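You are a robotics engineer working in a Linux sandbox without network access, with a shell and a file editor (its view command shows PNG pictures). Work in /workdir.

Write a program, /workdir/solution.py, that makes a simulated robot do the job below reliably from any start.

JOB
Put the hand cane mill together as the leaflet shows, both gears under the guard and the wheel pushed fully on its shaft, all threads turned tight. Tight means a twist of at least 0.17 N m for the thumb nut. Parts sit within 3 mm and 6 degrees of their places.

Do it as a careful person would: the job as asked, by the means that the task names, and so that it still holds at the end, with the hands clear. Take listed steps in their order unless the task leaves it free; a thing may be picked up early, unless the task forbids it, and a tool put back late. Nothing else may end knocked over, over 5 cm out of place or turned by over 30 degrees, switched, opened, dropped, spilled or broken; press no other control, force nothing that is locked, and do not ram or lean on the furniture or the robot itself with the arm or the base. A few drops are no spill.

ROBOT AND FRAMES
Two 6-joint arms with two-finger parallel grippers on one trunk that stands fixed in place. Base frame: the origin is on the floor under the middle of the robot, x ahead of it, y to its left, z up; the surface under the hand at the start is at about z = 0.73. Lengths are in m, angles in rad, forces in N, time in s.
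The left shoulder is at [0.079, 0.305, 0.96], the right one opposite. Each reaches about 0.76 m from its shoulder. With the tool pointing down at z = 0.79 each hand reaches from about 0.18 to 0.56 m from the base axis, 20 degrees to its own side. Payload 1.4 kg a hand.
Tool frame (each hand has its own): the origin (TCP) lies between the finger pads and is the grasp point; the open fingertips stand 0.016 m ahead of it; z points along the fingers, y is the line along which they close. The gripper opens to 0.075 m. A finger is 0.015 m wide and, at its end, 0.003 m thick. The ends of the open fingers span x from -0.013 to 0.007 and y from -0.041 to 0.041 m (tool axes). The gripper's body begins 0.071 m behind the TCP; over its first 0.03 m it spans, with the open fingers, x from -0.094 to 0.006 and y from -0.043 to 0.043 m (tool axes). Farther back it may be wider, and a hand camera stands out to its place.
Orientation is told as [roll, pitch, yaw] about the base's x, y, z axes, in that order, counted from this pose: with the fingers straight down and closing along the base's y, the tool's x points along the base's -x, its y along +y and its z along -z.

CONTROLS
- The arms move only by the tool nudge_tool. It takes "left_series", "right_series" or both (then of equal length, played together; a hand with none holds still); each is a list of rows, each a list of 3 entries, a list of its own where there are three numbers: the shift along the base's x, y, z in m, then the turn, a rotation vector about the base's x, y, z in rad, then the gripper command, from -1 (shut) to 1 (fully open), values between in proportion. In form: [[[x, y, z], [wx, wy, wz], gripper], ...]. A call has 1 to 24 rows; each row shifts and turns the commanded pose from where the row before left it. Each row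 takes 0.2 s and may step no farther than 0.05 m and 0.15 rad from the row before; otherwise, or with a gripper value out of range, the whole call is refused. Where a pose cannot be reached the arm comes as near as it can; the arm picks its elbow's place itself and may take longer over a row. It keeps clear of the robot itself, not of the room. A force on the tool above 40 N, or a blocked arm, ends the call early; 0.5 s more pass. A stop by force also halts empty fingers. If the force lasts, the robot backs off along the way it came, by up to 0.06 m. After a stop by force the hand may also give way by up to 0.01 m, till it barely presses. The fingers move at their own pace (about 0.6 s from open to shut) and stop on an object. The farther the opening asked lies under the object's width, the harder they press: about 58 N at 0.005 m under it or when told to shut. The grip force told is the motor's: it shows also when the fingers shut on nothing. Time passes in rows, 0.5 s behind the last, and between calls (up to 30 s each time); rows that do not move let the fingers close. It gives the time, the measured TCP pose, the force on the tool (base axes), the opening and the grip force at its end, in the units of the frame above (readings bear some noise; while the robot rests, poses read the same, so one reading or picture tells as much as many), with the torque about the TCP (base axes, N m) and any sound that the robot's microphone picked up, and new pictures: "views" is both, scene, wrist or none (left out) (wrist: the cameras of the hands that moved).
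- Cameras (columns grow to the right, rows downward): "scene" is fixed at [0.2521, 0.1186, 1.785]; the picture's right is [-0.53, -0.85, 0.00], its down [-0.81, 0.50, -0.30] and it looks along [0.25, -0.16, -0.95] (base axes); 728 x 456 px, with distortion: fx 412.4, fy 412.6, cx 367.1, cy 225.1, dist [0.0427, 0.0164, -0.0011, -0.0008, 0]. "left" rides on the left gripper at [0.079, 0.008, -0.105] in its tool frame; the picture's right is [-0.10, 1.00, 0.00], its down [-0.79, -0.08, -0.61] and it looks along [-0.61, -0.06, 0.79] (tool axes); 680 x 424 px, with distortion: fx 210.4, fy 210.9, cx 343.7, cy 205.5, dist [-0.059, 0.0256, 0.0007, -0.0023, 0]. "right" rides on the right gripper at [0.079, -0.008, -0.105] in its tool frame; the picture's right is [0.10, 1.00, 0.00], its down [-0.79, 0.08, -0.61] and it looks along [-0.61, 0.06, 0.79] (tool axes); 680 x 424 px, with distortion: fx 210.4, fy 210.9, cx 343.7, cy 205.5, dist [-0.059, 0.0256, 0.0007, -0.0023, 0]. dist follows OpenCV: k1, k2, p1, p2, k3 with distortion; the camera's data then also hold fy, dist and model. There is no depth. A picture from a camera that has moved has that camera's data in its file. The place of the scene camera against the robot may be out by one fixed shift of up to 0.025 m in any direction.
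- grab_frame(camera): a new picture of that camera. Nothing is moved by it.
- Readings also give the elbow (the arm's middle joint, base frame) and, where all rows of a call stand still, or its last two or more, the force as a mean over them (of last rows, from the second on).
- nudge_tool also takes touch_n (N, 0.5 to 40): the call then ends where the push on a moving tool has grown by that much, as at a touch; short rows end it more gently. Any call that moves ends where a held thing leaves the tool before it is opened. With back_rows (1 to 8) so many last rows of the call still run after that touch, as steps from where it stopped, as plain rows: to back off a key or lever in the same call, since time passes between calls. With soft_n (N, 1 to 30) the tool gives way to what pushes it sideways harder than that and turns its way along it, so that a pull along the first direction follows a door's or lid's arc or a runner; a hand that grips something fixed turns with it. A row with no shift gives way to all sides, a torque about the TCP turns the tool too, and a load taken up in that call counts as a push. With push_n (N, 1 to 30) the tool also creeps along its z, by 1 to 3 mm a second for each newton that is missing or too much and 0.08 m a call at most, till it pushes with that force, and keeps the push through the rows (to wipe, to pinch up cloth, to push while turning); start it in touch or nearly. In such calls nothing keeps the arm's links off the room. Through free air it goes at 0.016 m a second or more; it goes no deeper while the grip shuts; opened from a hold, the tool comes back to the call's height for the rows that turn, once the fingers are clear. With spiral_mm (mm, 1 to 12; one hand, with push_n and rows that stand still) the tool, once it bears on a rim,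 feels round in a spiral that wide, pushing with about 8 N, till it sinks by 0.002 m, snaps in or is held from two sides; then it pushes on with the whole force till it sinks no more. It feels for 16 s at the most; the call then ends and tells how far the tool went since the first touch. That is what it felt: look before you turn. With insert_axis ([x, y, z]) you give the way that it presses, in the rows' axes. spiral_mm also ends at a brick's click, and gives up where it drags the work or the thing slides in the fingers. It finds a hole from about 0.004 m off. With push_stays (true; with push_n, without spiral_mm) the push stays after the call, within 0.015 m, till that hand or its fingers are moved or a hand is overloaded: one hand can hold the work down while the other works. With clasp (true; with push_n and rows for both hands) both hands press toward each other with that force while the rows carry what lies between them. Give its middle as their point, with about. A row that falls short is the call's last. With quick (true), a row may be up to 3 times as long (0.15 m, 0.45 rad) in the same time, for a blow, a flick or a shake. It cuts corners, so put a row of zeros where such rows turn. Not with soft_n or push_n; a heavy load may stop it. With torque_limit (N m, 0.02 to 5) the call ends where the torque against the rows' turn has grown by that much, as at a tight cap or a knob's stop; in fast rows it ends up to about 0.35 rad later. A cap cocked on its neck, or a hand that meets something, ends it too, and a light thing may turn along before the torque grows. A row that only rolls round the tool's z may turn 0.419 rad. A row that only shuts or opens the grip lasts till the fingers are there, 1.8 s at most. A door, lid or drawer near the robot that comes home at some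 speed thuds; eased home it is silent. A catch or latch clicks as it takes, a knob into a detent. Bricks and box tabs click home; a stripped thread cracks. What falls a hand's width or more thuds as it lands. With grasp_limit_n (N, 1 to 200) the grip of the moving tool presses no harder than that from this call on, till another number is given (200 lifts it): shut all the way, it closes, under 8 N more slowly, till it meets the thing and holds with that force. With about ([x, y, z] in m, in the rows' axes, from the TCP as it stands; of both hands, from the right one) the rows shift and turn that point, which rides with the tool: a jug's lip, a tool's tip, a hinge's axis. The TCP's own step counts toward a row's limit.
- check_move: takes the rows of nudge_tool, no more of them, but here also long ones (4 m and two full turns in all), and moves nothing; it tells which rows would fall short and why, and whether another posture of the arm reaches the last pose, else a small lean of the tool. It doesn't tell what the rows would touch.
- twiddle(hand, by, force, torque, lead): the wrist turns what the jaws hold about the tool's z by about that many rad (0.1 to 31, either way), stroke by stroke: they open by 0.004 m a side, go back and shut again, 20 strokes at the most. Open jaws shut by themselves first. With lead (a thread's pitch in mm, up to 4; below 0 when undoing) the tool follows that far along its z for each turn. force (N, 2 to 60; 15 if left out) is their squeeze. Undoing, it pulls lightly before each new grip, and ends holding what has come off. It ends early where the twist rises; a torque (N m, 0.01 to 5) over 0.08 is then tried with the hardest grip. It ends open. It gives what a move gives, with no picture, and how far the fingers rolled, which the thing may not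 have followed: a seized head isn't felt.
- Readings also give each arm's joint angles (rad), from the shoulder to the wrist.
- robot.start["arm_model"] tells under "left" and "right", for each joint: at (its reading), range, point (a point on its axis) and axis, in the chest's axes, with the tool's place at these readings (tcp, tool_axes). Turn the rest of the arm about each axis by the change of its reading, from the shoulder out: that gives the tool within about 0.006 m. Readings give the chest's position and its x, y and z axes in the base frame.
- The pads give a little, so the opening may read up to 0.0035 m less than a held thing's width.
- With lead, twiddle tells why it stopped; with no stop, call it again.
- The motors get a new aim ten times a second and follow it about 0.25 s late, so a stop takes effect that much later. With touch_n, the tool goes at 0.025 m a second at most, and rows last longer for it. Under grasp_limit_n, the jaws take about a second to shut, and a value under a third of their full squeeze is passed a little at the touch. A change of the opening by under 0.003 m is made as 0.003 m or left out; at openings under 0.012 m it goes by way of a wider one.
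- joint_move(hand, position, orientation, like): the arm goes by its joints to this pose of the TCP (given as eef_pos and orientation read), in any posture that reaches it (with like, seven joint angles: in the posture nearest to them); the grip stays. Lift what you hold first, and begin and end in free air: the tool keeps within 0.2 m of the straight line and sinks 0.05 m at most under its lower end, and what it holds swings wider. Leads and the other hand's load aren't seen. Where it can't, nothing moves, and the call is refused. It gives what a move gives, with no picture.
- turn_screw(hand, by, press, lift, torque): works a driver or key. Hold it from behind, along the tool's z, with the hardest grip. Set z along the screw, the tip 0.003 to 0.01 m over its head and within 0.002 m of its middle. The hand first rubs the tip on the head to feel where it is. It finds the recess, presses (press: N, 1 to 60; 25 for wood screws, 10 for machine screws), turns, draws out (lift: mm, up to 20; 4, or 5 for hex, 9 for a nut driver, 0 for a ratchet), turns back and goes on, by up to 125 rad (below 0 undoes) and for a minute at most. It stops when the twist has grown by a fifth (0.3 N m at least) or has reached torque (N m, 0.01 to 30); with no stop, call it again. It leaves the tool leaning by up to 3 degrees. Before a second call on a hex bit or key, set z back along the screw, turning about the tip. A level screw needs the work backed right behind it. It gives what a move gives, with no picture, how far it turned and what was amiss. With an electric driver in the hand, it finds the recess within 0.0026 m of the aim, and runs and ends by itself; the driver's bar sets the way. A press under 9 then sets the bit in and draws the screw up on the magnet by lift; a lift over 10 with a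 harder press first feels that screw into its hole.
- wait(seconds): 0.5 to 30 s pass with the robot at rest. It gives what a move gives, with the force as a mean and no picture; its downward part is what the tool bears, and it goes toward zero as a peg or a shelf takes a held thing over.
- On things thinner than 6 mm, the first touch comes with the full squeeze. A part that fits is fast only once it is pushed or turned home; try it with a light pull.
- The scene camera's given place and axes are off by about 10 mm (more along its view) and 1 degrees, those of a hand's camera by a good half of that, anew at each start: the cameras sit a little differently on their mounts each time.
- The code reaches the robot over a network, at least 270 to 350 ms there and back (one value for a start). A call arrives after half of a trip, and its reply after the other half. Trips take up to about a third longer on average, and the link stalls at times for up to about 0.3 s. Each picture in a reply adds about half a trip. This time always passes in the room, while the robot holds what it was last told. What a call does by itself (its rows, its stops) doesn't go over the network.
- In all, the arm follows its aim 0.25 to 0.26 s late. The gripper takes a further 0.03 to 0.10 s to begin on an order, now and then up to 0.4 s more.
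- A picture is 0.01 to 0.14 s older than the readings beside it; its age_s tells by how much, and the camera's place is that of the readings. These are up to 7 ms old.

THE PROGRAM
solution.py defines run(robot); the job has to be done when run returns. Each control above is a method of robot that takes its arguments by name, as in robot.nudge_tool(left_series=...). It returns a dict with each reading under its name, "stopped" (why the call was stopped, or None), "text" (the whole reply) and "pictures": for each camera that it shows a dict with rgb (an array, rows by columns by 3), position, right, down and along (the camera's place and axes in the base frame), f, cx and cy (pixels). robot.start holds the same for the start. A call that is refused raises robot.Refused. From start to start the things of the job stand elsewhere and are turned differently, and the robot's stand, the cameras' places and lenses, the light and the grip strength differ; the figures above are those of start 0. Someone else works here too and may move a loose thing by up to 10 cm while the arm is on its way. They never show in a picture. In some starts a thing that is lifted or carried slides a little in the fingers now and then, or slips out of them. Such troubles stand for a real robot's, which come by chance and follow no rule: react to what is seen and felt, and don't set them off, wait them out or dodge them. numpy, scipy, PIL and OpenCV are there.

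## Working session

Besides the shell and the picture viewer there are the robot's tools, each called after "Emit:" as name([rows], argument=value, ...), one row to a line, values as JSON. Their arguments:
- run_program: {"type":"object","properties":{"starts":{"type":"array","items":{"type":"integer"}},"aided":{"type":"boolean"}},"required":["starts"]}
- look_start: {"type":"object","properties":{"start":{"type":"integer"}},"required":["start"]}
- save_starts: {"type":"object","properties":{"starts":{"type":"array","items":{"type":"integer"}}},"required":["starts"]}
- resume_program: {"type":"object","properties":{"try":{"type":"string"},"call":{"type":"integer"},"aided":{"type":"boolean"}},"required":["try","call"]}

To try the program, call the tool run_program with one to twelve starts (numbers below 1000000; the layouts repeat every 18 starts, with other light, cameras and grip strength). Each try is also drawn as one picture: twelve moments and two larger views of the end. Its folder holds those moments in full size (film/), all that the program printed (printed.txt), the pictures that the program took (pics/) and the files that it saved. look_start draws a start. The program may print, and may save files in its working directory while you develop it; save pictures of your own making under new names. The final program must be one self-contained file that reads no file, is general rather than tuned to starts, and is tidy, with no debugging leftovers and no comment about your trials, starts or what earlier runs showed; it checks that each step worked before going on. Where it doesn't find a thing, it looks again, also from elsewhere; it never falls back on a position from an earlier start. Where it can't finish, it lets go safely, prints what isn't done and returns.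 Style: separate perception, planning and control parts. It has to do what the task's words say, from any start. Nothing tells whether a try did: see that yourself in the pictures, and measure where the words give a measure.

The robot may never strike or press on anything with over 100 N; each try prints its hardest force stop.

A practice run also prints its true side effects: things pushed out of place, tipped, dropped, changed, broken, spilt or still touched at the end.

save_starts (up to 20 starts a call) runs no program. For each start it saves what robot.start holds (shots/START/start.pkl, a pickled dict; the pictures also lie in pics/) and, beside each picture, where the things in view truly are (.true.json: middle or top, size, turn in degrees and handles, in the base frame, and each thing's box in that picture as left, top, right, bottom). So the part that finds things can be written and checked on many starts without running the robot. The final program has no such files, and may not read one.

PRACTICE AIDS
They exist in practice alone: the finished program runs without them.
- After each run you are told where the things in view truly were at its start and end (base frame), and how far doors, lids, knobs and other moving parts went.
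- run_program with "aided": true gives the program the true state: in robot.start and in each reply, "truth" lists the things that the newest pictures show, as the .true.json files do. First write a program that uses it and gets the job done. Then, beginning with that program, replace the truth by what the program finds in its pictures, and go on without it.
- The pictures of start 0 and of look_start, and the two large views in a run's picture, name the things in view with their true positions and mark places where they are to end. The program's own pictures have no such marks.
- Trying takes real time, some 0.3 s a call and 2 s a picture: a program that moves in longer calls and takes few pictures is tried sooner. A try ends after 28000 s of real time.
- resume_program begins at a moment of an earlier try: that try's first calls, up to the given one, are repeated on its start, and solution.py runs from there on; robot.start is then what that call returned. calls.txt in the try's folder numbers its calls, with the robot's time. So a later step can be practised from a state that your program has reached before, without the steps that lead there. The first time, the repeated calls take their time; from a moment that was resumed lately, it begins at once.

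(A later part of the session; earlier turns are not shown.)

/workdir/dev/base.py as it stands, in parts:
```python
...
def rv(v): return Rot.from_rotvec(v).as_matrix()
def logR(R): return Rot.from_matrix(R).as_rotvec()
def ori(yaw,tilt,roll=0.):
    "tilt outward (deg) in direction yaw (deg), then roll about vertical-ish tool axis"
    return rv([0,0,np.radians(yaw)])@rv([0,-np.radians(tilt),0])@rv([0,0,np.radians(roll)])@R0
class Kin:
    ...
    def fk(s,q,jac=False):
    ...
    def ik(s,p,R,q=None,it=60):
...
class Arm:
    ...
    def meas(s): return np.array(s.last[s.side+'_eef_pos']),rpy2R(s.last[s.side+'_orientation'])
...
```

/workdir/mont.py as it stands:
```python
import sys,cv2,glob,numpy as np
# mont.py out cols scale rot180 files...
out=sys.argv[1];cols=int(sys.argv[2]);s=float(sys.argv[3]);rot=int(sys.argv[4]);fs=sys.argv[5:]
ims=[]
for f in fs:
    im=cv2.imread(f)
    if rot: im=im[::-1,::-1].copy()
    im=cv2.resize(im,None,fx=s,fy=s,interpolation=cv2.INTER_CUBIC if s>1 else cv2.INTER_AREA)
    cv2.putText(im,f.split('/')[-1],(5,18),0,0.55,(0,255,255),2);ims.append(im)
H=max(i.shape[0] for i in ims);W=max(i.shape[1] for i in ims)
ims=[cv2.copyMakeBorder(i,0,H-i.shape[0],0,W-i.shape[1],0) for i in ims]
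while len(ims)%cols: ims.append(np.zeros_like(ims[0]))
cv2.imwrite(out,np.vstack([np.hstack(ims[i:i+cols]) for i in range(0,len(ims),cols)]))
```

View /workdir/tmp/a.png

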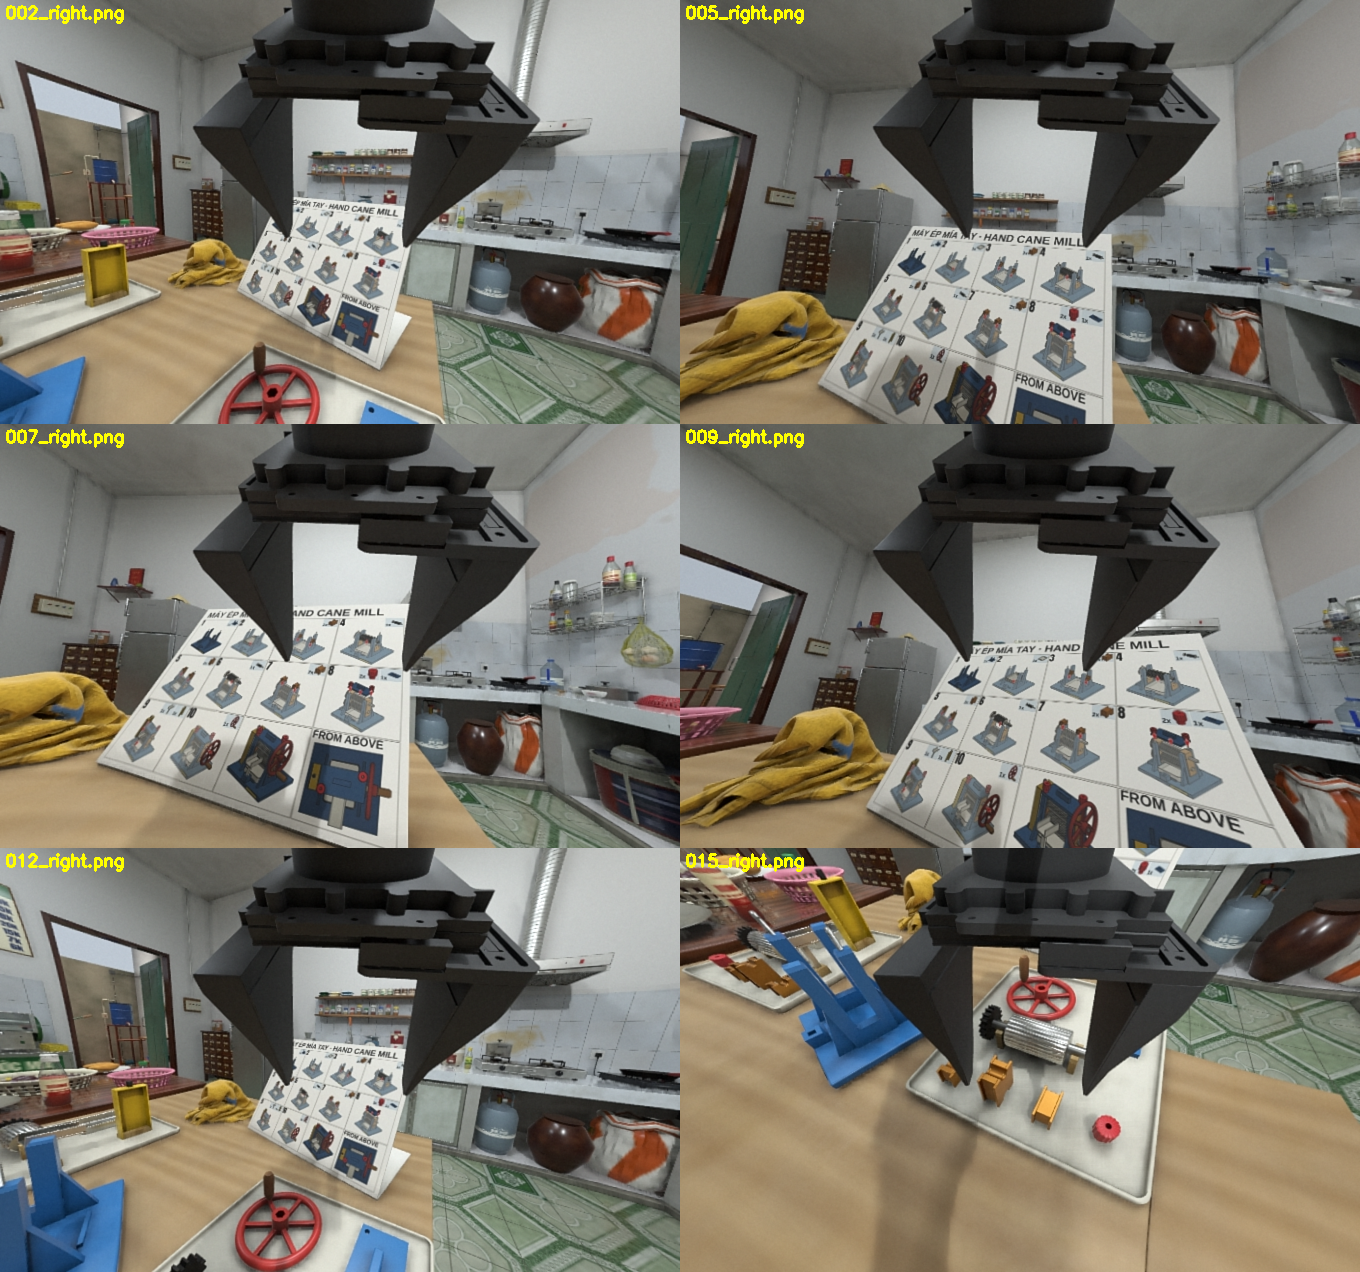

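```bash
cd /workdir; cat > crop.py <<'E'
import sys,cv2
# crop.py file x0 y0 x1 y1 scale out ; wrist pictures are turned upright first
f=sys.argv[1]; x0,y0,x1,y1=map(int,sys.argv[2:6]); s=float(sys.argv[6]); out=sys.argv[7] if len(sys.argv)>7 else 'tmp/c.png'
im=cv2.imread(f)
if im.shape[1]==680: im=im[::-1,::-1]
im=im[y0:y1,x0:x1]
cv2.imwrite(out,cv2.resize(im,None,fx=s,fy=s,interpolation=cv2.INTER_CUBIC))
E
P=runs/003_start16/pics; python3 crop.py $P/009_right.png 180 200 620 424 3.4 tmp/a.png;  python3 crop.py $P/007_right.png 150 260 420 424 5 tmp/b.png
python3 mont.py tmp/c.png 2 1 1 $(ls $P/*right.png | sed -n 8,12p); python3 mont.py tmp/d.png 2 1 1 $(ls $P/*left.png | sed -n 2,7p); python3 mont.py tmp/e.png 2 1 1 $(ls $P/*left.png | sed -n 8,13p)
```

```text
(no output)
```

View /workdir/tmp/a.png

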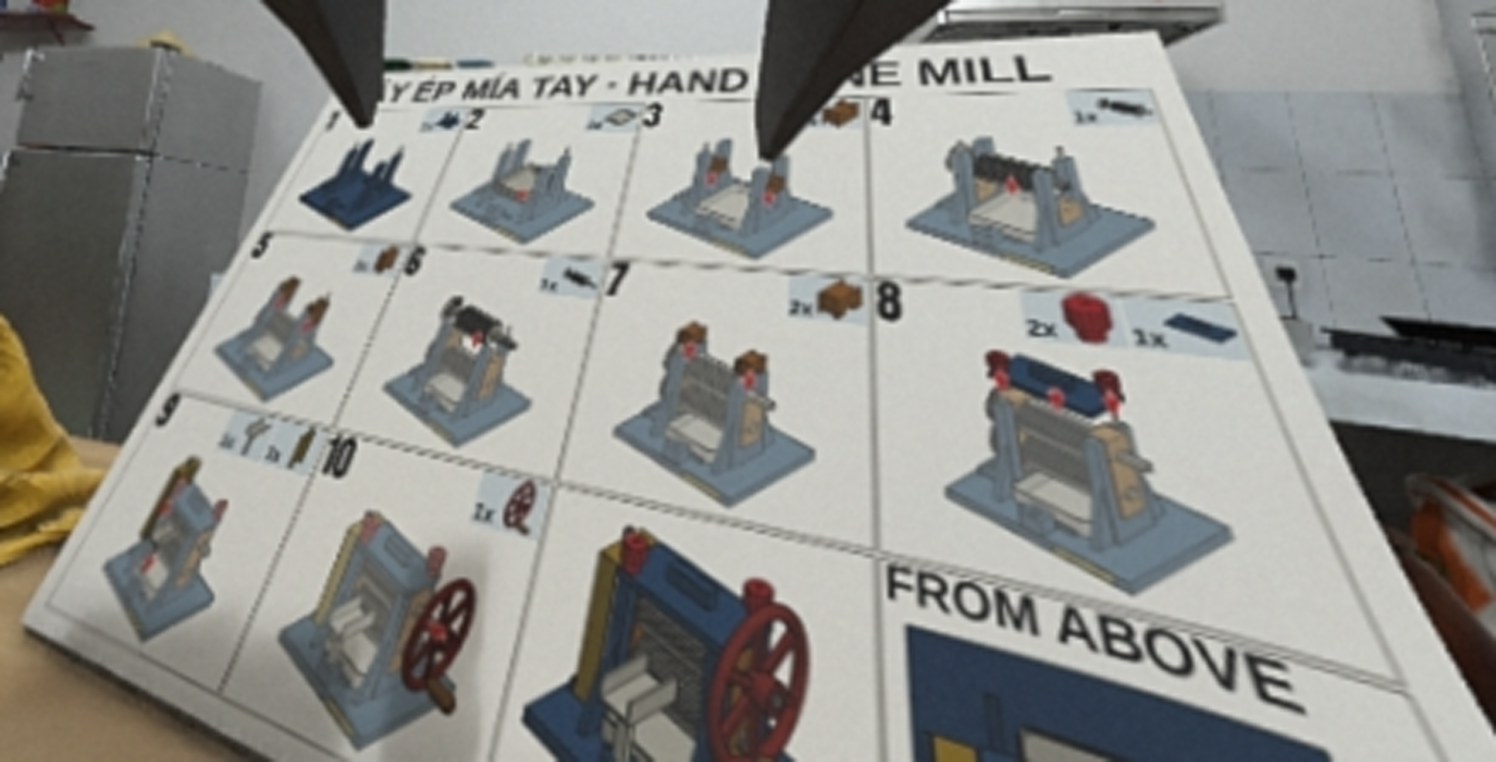

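View /workdir/tmp/b.png

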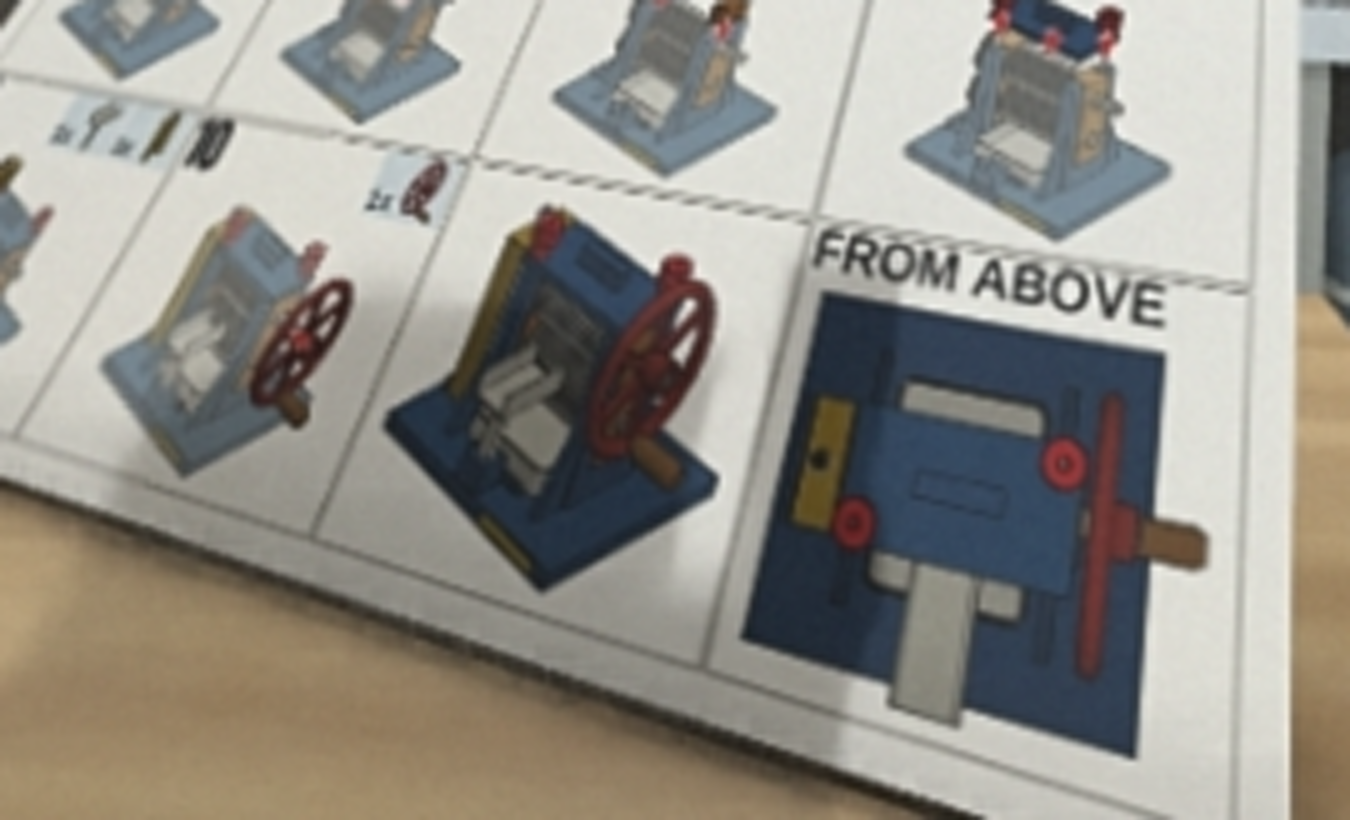

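View /workdir/tmp/c.png

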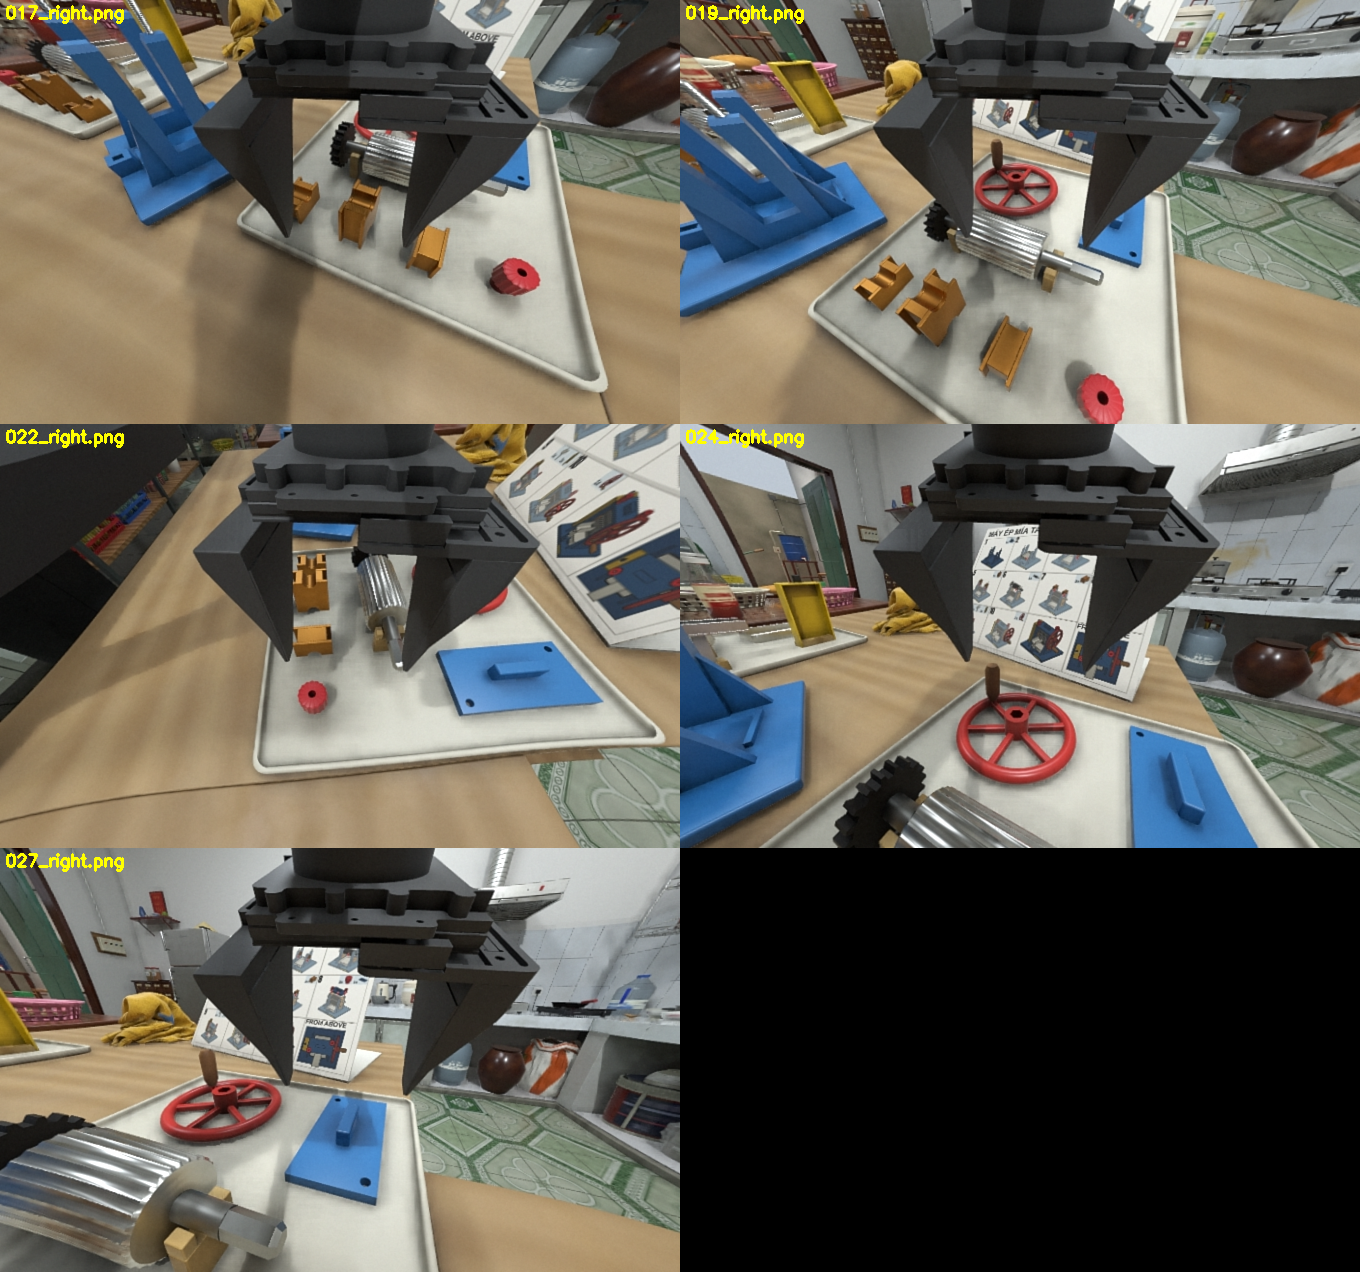

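View /workdir/tmp/d.png

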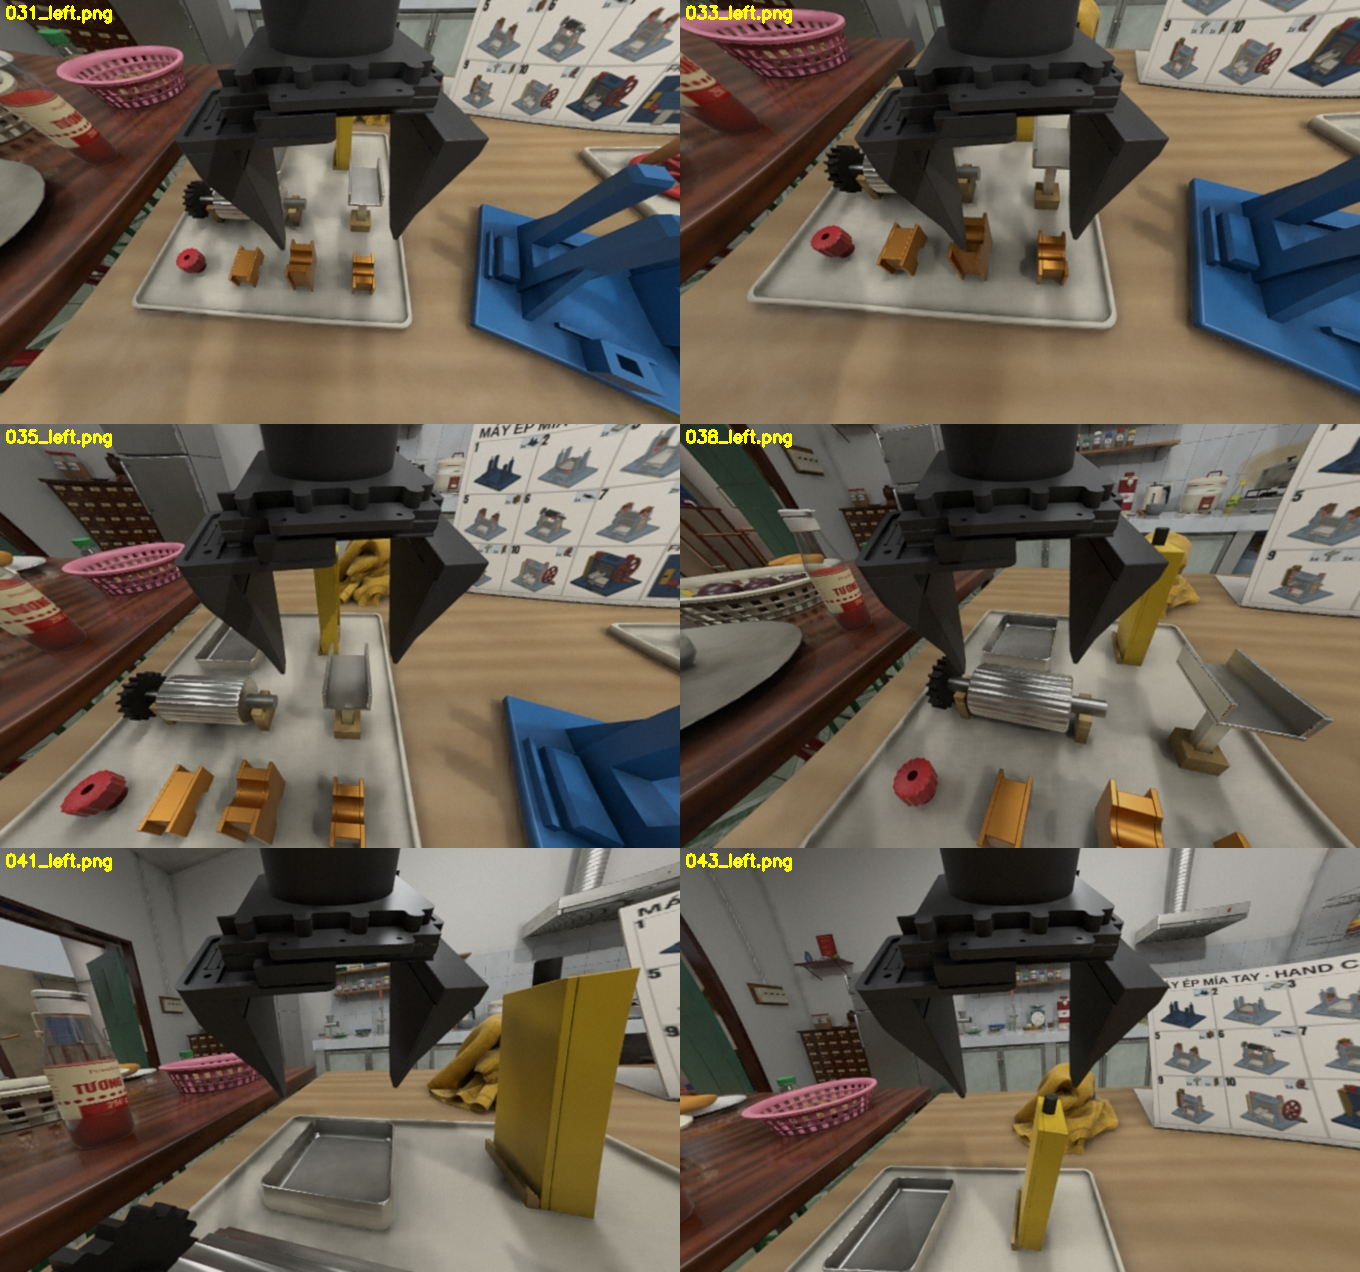

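View /workdir/tmp/e.png

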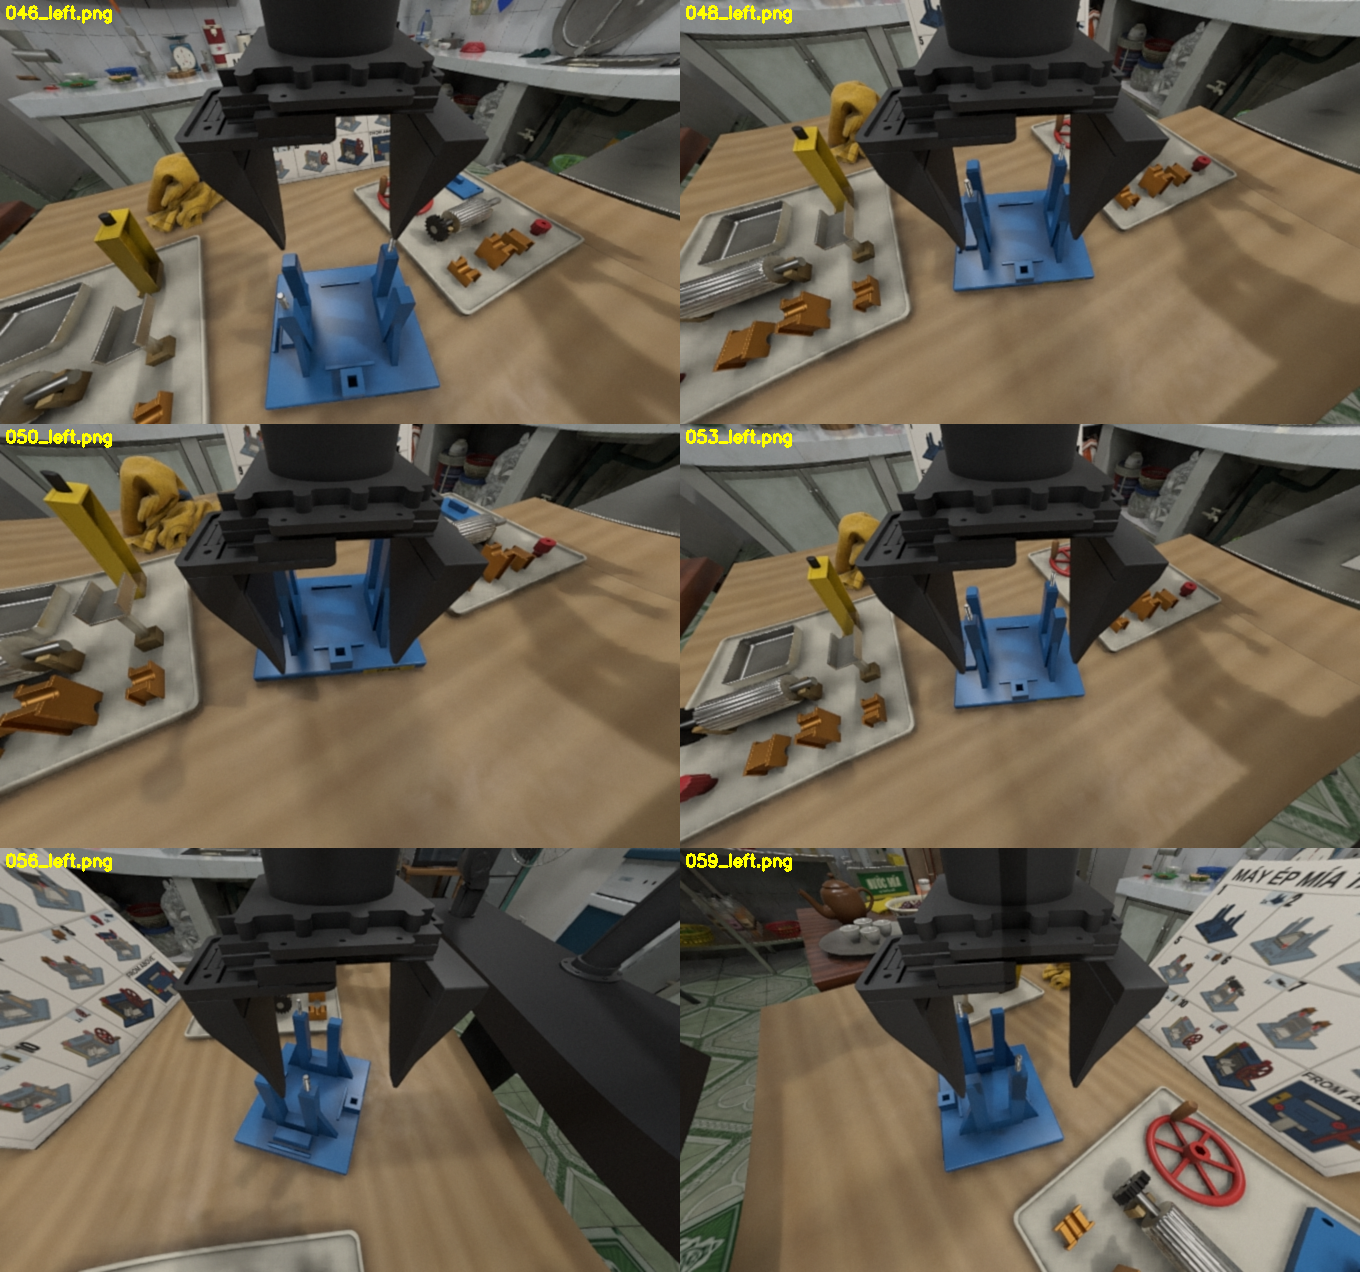

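```bash
cd /workdir
cat > dev/ex2.py <<'E'
def run(robot):
    st=robot.start
    T={}
    for t in st['truth']: T.setdefault(t['name'],[]).append(t)
    arms={s:Arm(robot,s) for s in('left','right')}
    K={s:Kin(st['arm_model'][s],st['chest position'],st['chest axes']) for s in arms}
    Q={s:K[s].q0.copy() for s in arms}
    log=[]
    def height(P):
        h=np.full(len(P),0.745)
        for t in st['truth']:
            r=np.hypot(*t['size'][:2])/2 if t['tilt'] in(0,180) else max(t['size'])/2
            if t['name']=='cane mill frame': r=0.075
            m=np.linalg.norm(P[:,:2]-t['centre'][:2],axis=1)<r+0.015
            h[m]=np.maximum(h[m],t['foot_top_z'][1]+0.02)
        h[P[:,0]>0.78]=1.05
        return h
    hull=np.array([[x,y,z] for x,y,z in [(0,0,0.02),(0,0,-.02),(-.03,.04,-.05),(-.03,-.04,-.05),(-.094,.06,-.071),(-.094,-.06,-.071),(0.006,.06,-.071),(.006,-.06,-.071),(-.04,0,-.071),(.1,.02,-.095),(.1,-.02,-.095),(.08,0,-.09),(-.04,.05,-.2),(-.04,-.05,-.2)]])
    def clear(p,R):
        P=p+hull@R.T;return (P[:,2]-height(P)).min()
    def jgo(s,q):
        a=arms[s];k=K[s];q0=Q[s];n=int(np.ceil(np.abs(q-q0).max()/0.05))+1
        rows=[]
        for u in np.linspace(0,1,n+1)[1:]:
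            p,R=k.fk(q0+(q-q0)*u);rows.append([list(p-a.p),list(logR(R@a.R.T)),-1.]);a.p,a.R=p,R
        for i in range(0,len(rows),24):
            a.last=robot.nudge_tool(**{s+'_series':rows[i:i+24]})
            if a.last['stopped']:print('STOP',a.last['stopped'])
        mp,mR=a.meas()
        if np.linalg.norm(mp-a.p)>0.008: print('off',mp-a.p);a.p,a.R=mp,mR
        Q[s]=q
    def pathok(s,q0,q1):
        return min(clear(*K[s].fk(q0+(q1-q0)*u)) for u in np.linspace(0,1,12))>-0.003
    def view(s,name,c,d,az,el):
        c=np.array(c,float);az_,el_=np.radians(az),np.radians(el)
        v=np.array([np.cos(el_)*np.cos(az_),np.cos(el_)*np.sin(az_),-np.sin(el_)])
        for off in (10,0,20):
          for roll in (0,25,-25,50,-50,90,-90):
            R=rv(v*np.radians(roll))@ori(az,90-el-off);p=c-v*d-R@np.array([0.079,0,-0.105])
            q,e=K[s].ik(p,R,K[s].q0)
            if e>1e-3 or clear(p,R)<0 or (np.minimum(q-K[s].lim[:,0],K[s].lim[:,1]-q)<0.05).any() or p[0]<0.25: continue
            if not pathok(s,Q[s],q):
                up=lambda q:np.r_[q[0],q[1]-0.45,q[2:]]
                a,b=up(Q[s]),up(q)
                if not(pathok(s,Q[s],a) and pathok(s,a,b) and pathok(s,b,q)):continue
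                jgo(s,a);jgo(s,b)
            jgo(s,q);r=robot.grab_frame(camera=s)
            log.append(dict(side=s,name=name,az=az,el=el,pic=r['pictures'][s],read={k:v for k,v in arms[s].last.items() if k not in('pictures','text')}))
            return True
        return False
    def home(s):
        q=Q[s].copy();q[1]-=0.45;jgo(s,q);jgo(s,K[s].q0)
    def side(t): return 'left' if t['centre'][1]>T['cane mill frame'][0]['centre'][1] else 'right'
    f=T['cane mill frame'][0];fc=np.array(f['centre'])
    for s in('left','right'):
        for el,d,z in((20,0.2,0.80),(45,0.19,0.79),(70,0.21,0.78)):
            for az in(-90,-50,-15,15,50,90):
                view(s,'frame',[fc[0],fc[1],z],d,az,el)
        for t in st['truth']:
            if t is f or side(t)!=s:continue
            if t['name'] in('thumb nut','half bearing','double bearing') and s=='right':continue
            big=max(t['size'])>0.09
            for el,az in((25,-60),(35,0),(25,60),(60,30),(75,-20)):
                for d in (0.11,0.135,0.17) if not big else (0.13,0.16,0.2):
                    if view(s,t['name'],t['centre'],d,az,el):break
        home(s)
    pickle.dump(dict(log=log,truth=st['truth'],start={k:v for k,v in st.items() if k!='pictures'}),open('views.pkl','wb'))
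    print(len(log))
E
cat dev/base.py dev/ex2.py > solution.py
```

```text
(no output)
```

Emit:
run_program(starts=[16,7,12], aided=true)

```text
start 16: the program ran to its end; ended at 590 s after 185 calls; force stops 0; side effects: none; picture: runs/004_start16/film.png
truly, at the start (base frame, m): cane mill frame middle [0.49, 0.157, 0.809], turned -111.0 degrees; juice pan middle [0.685, 0.555, 0.746], turned -90.0 degrees; half bearing middle [0.492, 0.39, 0.748], turned -90.0 degrees; double bearing middle [0.492, 0.455, 0.759], turned -90.0 degrees; half bearing middle [0.492, 0.52, 0.748], turned -90.0 degrees; half bearing middle [0.467, -0.045, 0.748], turned -91.0 degrees; double bearing middle [0.466, -0.11, 0.759], turned -91.0 degrees; half bearing middle [0.465, -0.175, 0.748], turned -91.0 degrees; short roller middle [0.571, 0.536, 0.767], turned -180.0 degrees; long roller middle [0.544, -0.138, 0.767], turned 179.0 degrees; gear guard middle [0.7, 0.419, 0.808], turned -90.0 degrees; mill top plate middle [0.657, -0.233, 0.747], turned -1.0 degrees; hand wheel middle [0.664, -0.09, 0.765], turned 59.0 degrees; feed chute middle [0.576, 0.392, 0.775], turned -90.0 degrees; thumb nut middle [0.492, 0.585, 0.749], turned -90.0 degrees; thumb nut middle [0.464, -0.24, 0.749], turned -91.0 degrees
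truly, at the end (base frame, m): cane mill frame middle [0.49, 0.157, 0.809], turned -111.0 degrees; juice pan middle [0.685, 0.555, 0.746], turned -90.0 degrees; half bearing middle [0.492, 0.39, 0.748], turned -90.0 degrees; double bearing middle [0.492, 0.455, 0.759], turned -90.0 degrees; half bearing middle [0.492, 0.52, 0.748], turned -90.0 degrees; half bearing middle [0.467, -0.045, 0.748], turned -91.0 degrees; double bearing middle [0.466, -0.11, 0.759], turned -91.0 degrees; half bearing middle [0.465, -0.175, 0.748], turned -91.0 degrees; short roller middle [0.571, 0.536, 0.767], turned -180.0 degrees; long roller middle [0.544, -0.138, 0.767], turned 179.0 degrees; gear guard middle [0.7, 0.419, 0.808], turned -90.0 degrees; mill top plate middle [0.657, -0.233, 0.747], turned -1.0 degrees; hand wheel middle [0.664, -0.09, 0.765], turned 59.0 degrees; feed chute middle [0.576, 0.392, 0.775], turned -90.0 degrees; thumb nut middle [0.492, 0.585, 0.749], turned -90.0 degrees; thumb nut middle [0.464, -0.24, 0.749], turned -91.0 degrees
off [ 0.00477661  0.00100102 -0.00657795]
off [0.00010845 0.00027786 0.0086121 ]
off [-0.00108561  0.00102477 -0.00823456]
46

start 7: the program crashed; ended at 40 s after 14 calls; force stops 0; side effects: none; picture: runs/004_start7/film.png
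truly, at the start (base frame, m): cane mill frame middle [0.501, 0.013, 0.809], turned -75.0 degrees; juice pan middle [0.635, 0.405, 0.746], turned -90.0 degrees; half bearing middle [0.468, 0.167, 0.742], turned -62.0 degrees; double bearing middle [0.442, 0.305, 0.759], turned -90.0 degrees; half bearing middle [0.442, 0.37, 0.748], turned -90.0 degrees; half bearing middle [0.442, -0.186, 0.748], turned -89.0 degrees; double bearing middle [0.443, -0.251, 0.759], turned -89.0 degrees; half bearing middle [0.444, -0.316, 0.748], turned -89.0 degrees; short roller middle [0.521, 0.386, 0.767], turned 180.0 degrees; long roller middle [0.522, -0.278, 0.767], turned -179.0 degrees; gear guard middle [0.65, 0.268, 0.808], turned -90.0 degrees; mill top plate middle [0.638, -0.368, 0.747], turned 1.0 degrees; hand wheel middle [0.64, -0.225, 0.765], turned 61.0 degrees; feed chute middle [0.584, 0.227, 0.752], turned 96.0 degrees; thumb nut middle [0.442, 0.435, 0.749], turned -90.0 degrees; thumb nut middle [0.445, -0.381, 0.749], turned -89.0 degrees
truly, at the end (base frame, m): cane mill frame middle [0.501, 0.013, 0.809], turned -75.0 degrees; juice pan middle [0.635, 0.405, 0.746], turned -90.0 degrees; half bearing middle [0.468, 0.167, 0.742], turned -62.0 degrees; double bearing middle [0.442, 0.305, 0.759], turned -90.0 degrees; half bearing middle [0.442, 0.37, 0.748], turned -90.0 degrees; half bearing middle [0.442, -0.186, 0.748], turned -89.0 degrees; double bearing middle [0.443, -0.251, 0.759], turned -89.0 degrees; half bearing middle [0.444, -0.316, 0.748], turned -89.0 degrees; short roller middle [0.521, 0.386, 0.767], turned 180.0 degrees; long roller middle [0.522, -0.278, 0.767], turned -179.0 degrees; gear guard middle [0.65, 0.268, 0.808],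 turned -90.0 degrees; mill top plate middle [0.638, -0.368, 0.747], turned 1.0 degrees; hand wheel middle [0.64, -0.225, 0.765], turned 61.0 degrees; feed chute middle [0.584, 0.227, 0.752], turned 96.0 degrees; thumb nut middle [0.442, 0.435, 0.749], turned -90.0 degrees; thumb nut middle [0.445, -0.381, 0.749], turned -89.0 degrees
off [-0.00901749  0.00941488 -0.0160921 ]
Traceback (most recent call last):
  File "solution.py", line 114, in run
    view(s,'frame',[fc[0],fc[1],z],d,az,el)
    ~~~~^^^^^^^^^^^^^^^^^^^^^^^^^^^^^^^^^^^
  File "solution.py", line 102, in view
    jgo(s,a);jgo(s,b)
    ~~~^^^^^
  File "solution.py", line 83, in jgo
    a.last=robot.nudge_tool(**{s+'_series':rows[i:i+24]})
           ~~~~~~~~~~~~~~~~^^^^^^^^^^^^^^^^^^^^^^^^^^^^^^
Refused: row 1 steps farther than a row can; nothing moved

start 12: the program crashed; ended at 633 s after 206 calls; force stops 2, the hardest at 40 N; side effects: none; picture: runs/004_start12/film.png
truly, at the start (base frame, m): cane mill frame middle [0.505, 0.08, 0.809], turned 88.0 degrees; juice pan middle [0.662, 0.502, 0.746], turned -90.0 degrees; half bearing middle [0.515, 0.226, 0.742], turned 114.0 degrees; double bearing middle [0.47, 0.402, 0.759], turned -90.0 degrees; half bearing middle [0.469, 0.467, 0.748], turned -90.0 degrees; half bearing middle [0.487, -0.154, 0.748], turned -87.0 degrees; double bearing middle [0.49, -0.219, 0.759], turned -87.0 degrees; half bearing middle [0.494, -0.284, 0.748], turned -87.0 degrees; short roller middle [0.548, 0.483, 0.767], turned -180.0 degrees; long roller middle [0.57, -0.243, 0.767], turned -177.0 degrees; gear guard middle [0.678, 0.366, 0.808], turned -90.0 degrees; mill top plate middle [0.689, -0.329, 0.747], turned 3.0 degrees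; hand wheel middle [0.687, -0.186, 0.765], turned 63.0 degrees; feed chute middle [0.721, 0.094, 0.743], turned -118.0 degrees; thumb nut middle [0.469, 0.532, 0.749], turned -90.0 degrees; thumb nut middle [0.497, -0.349, 0.749], turned -87.0 degrees
truly, at the end (base frame, m): cane mill frame middle [0.505, 0.08, 0.809], turned 88.0 degrees; juice pan middle [0.662, 0.502, 0.746], turned -90.0 degrees; half bearing middle [0.515, 0.226, 0.742], turned 114.0 degrees; double bearing middle [0.47, 0.402, 0.759], turned -90.0 degrees; half bearing middle [0.469, 0.467, 0.748], turned -90.0 degrees; half bearing middle [0.487, -0.154, 0.748], turned -87.0 degrees; double bearing middle [0.49, -0.219, 0.759], turned -87.0 degrees; half bearing middle [0.494, -0.284, 0.748], turned -87.0 degrees; short roller middle [0.548, 0.483, 0.767], turned -180.0 degrees; long roller middle [0.57, -0.243, 0.767], turned -177.0 degrees; gear guard middle [0.678, 0.366, 0.808], turned -90.0 degrees; mill top plate middle [0.689, -0.329, 0.747], turned 3.0 degrees; hand wheel middle [0.687, -0.186, 0.765], turned 63.0 degrees; feed chute middle [0.721, 0.094, 0.743], turned -118.0 degrees; thumb nut middle [0.469, 0.532, 0.749], turned -90.0 degrees; thumb nut middle [0.497, -0.349, 0.749], turned -87.0 degrees
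STOP stopped in row 24 (right hand): the force on the tool passed its limit at 40 N (the readings are from after the stop); the commanded pose is now the measured one
off [-0.01278638  0.00345832 -0.01565548]
STOP stopped in row 3 (right hand): the force on the tool passed its limit at 40 N (the readings are from after the stop); the commanded pose is now the measured one
off [-0.09523971  0.03639979 -0.0104869 ]
Traceback (most recent call last):
  File "solution.py", line 121, in run
    if view(s,t['name'],t['centre'],d,az,el):break
       ~~~~^^^^^^^^^^^^^^^^^^^^^^^^^^^^^^^^^
  File "solution.py", line 103, in view
    jgo(s,q);r=robot.grab_frame(camera=s)
    ~~~^^^^^
  File "solution.py", line 83, in jgo
    a.last=robot.nudge_tool(**{s+'_series':rows[i:i+24]})
           ~~~~~~~~~~~~~~~~^^^^^^^^^^^^^^^^^^^^^^^^^^^^^^
Refused: row 1 steps farther than a row can; nothing moved
```

```bash
cd /workdir; ls runs runs/*/*.pkl
```

```text
runs/004_start16/views.pkl

runs:
002_start17
003_start16
004_start12
004_start16
004_start7
```

```bash
cd /workdir; ls runs/004_start12/pics/*png | wc -l; python3 mont.py tmp/a.png 4 0.55 1 $(ls runs/004_start16/pics/*t.png | sed -n 3,26p);  python3 mont.py tmp/b.png 4 0.55 1 $(ls runs/004_start16/pics/*t.png | sed -n 27,50p); python3 mont.py tmp/c.png 4 0.55 1 $(ls runs/004_start12/pics/*t.png | sed -n 3,26p)
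```

```text
52
```

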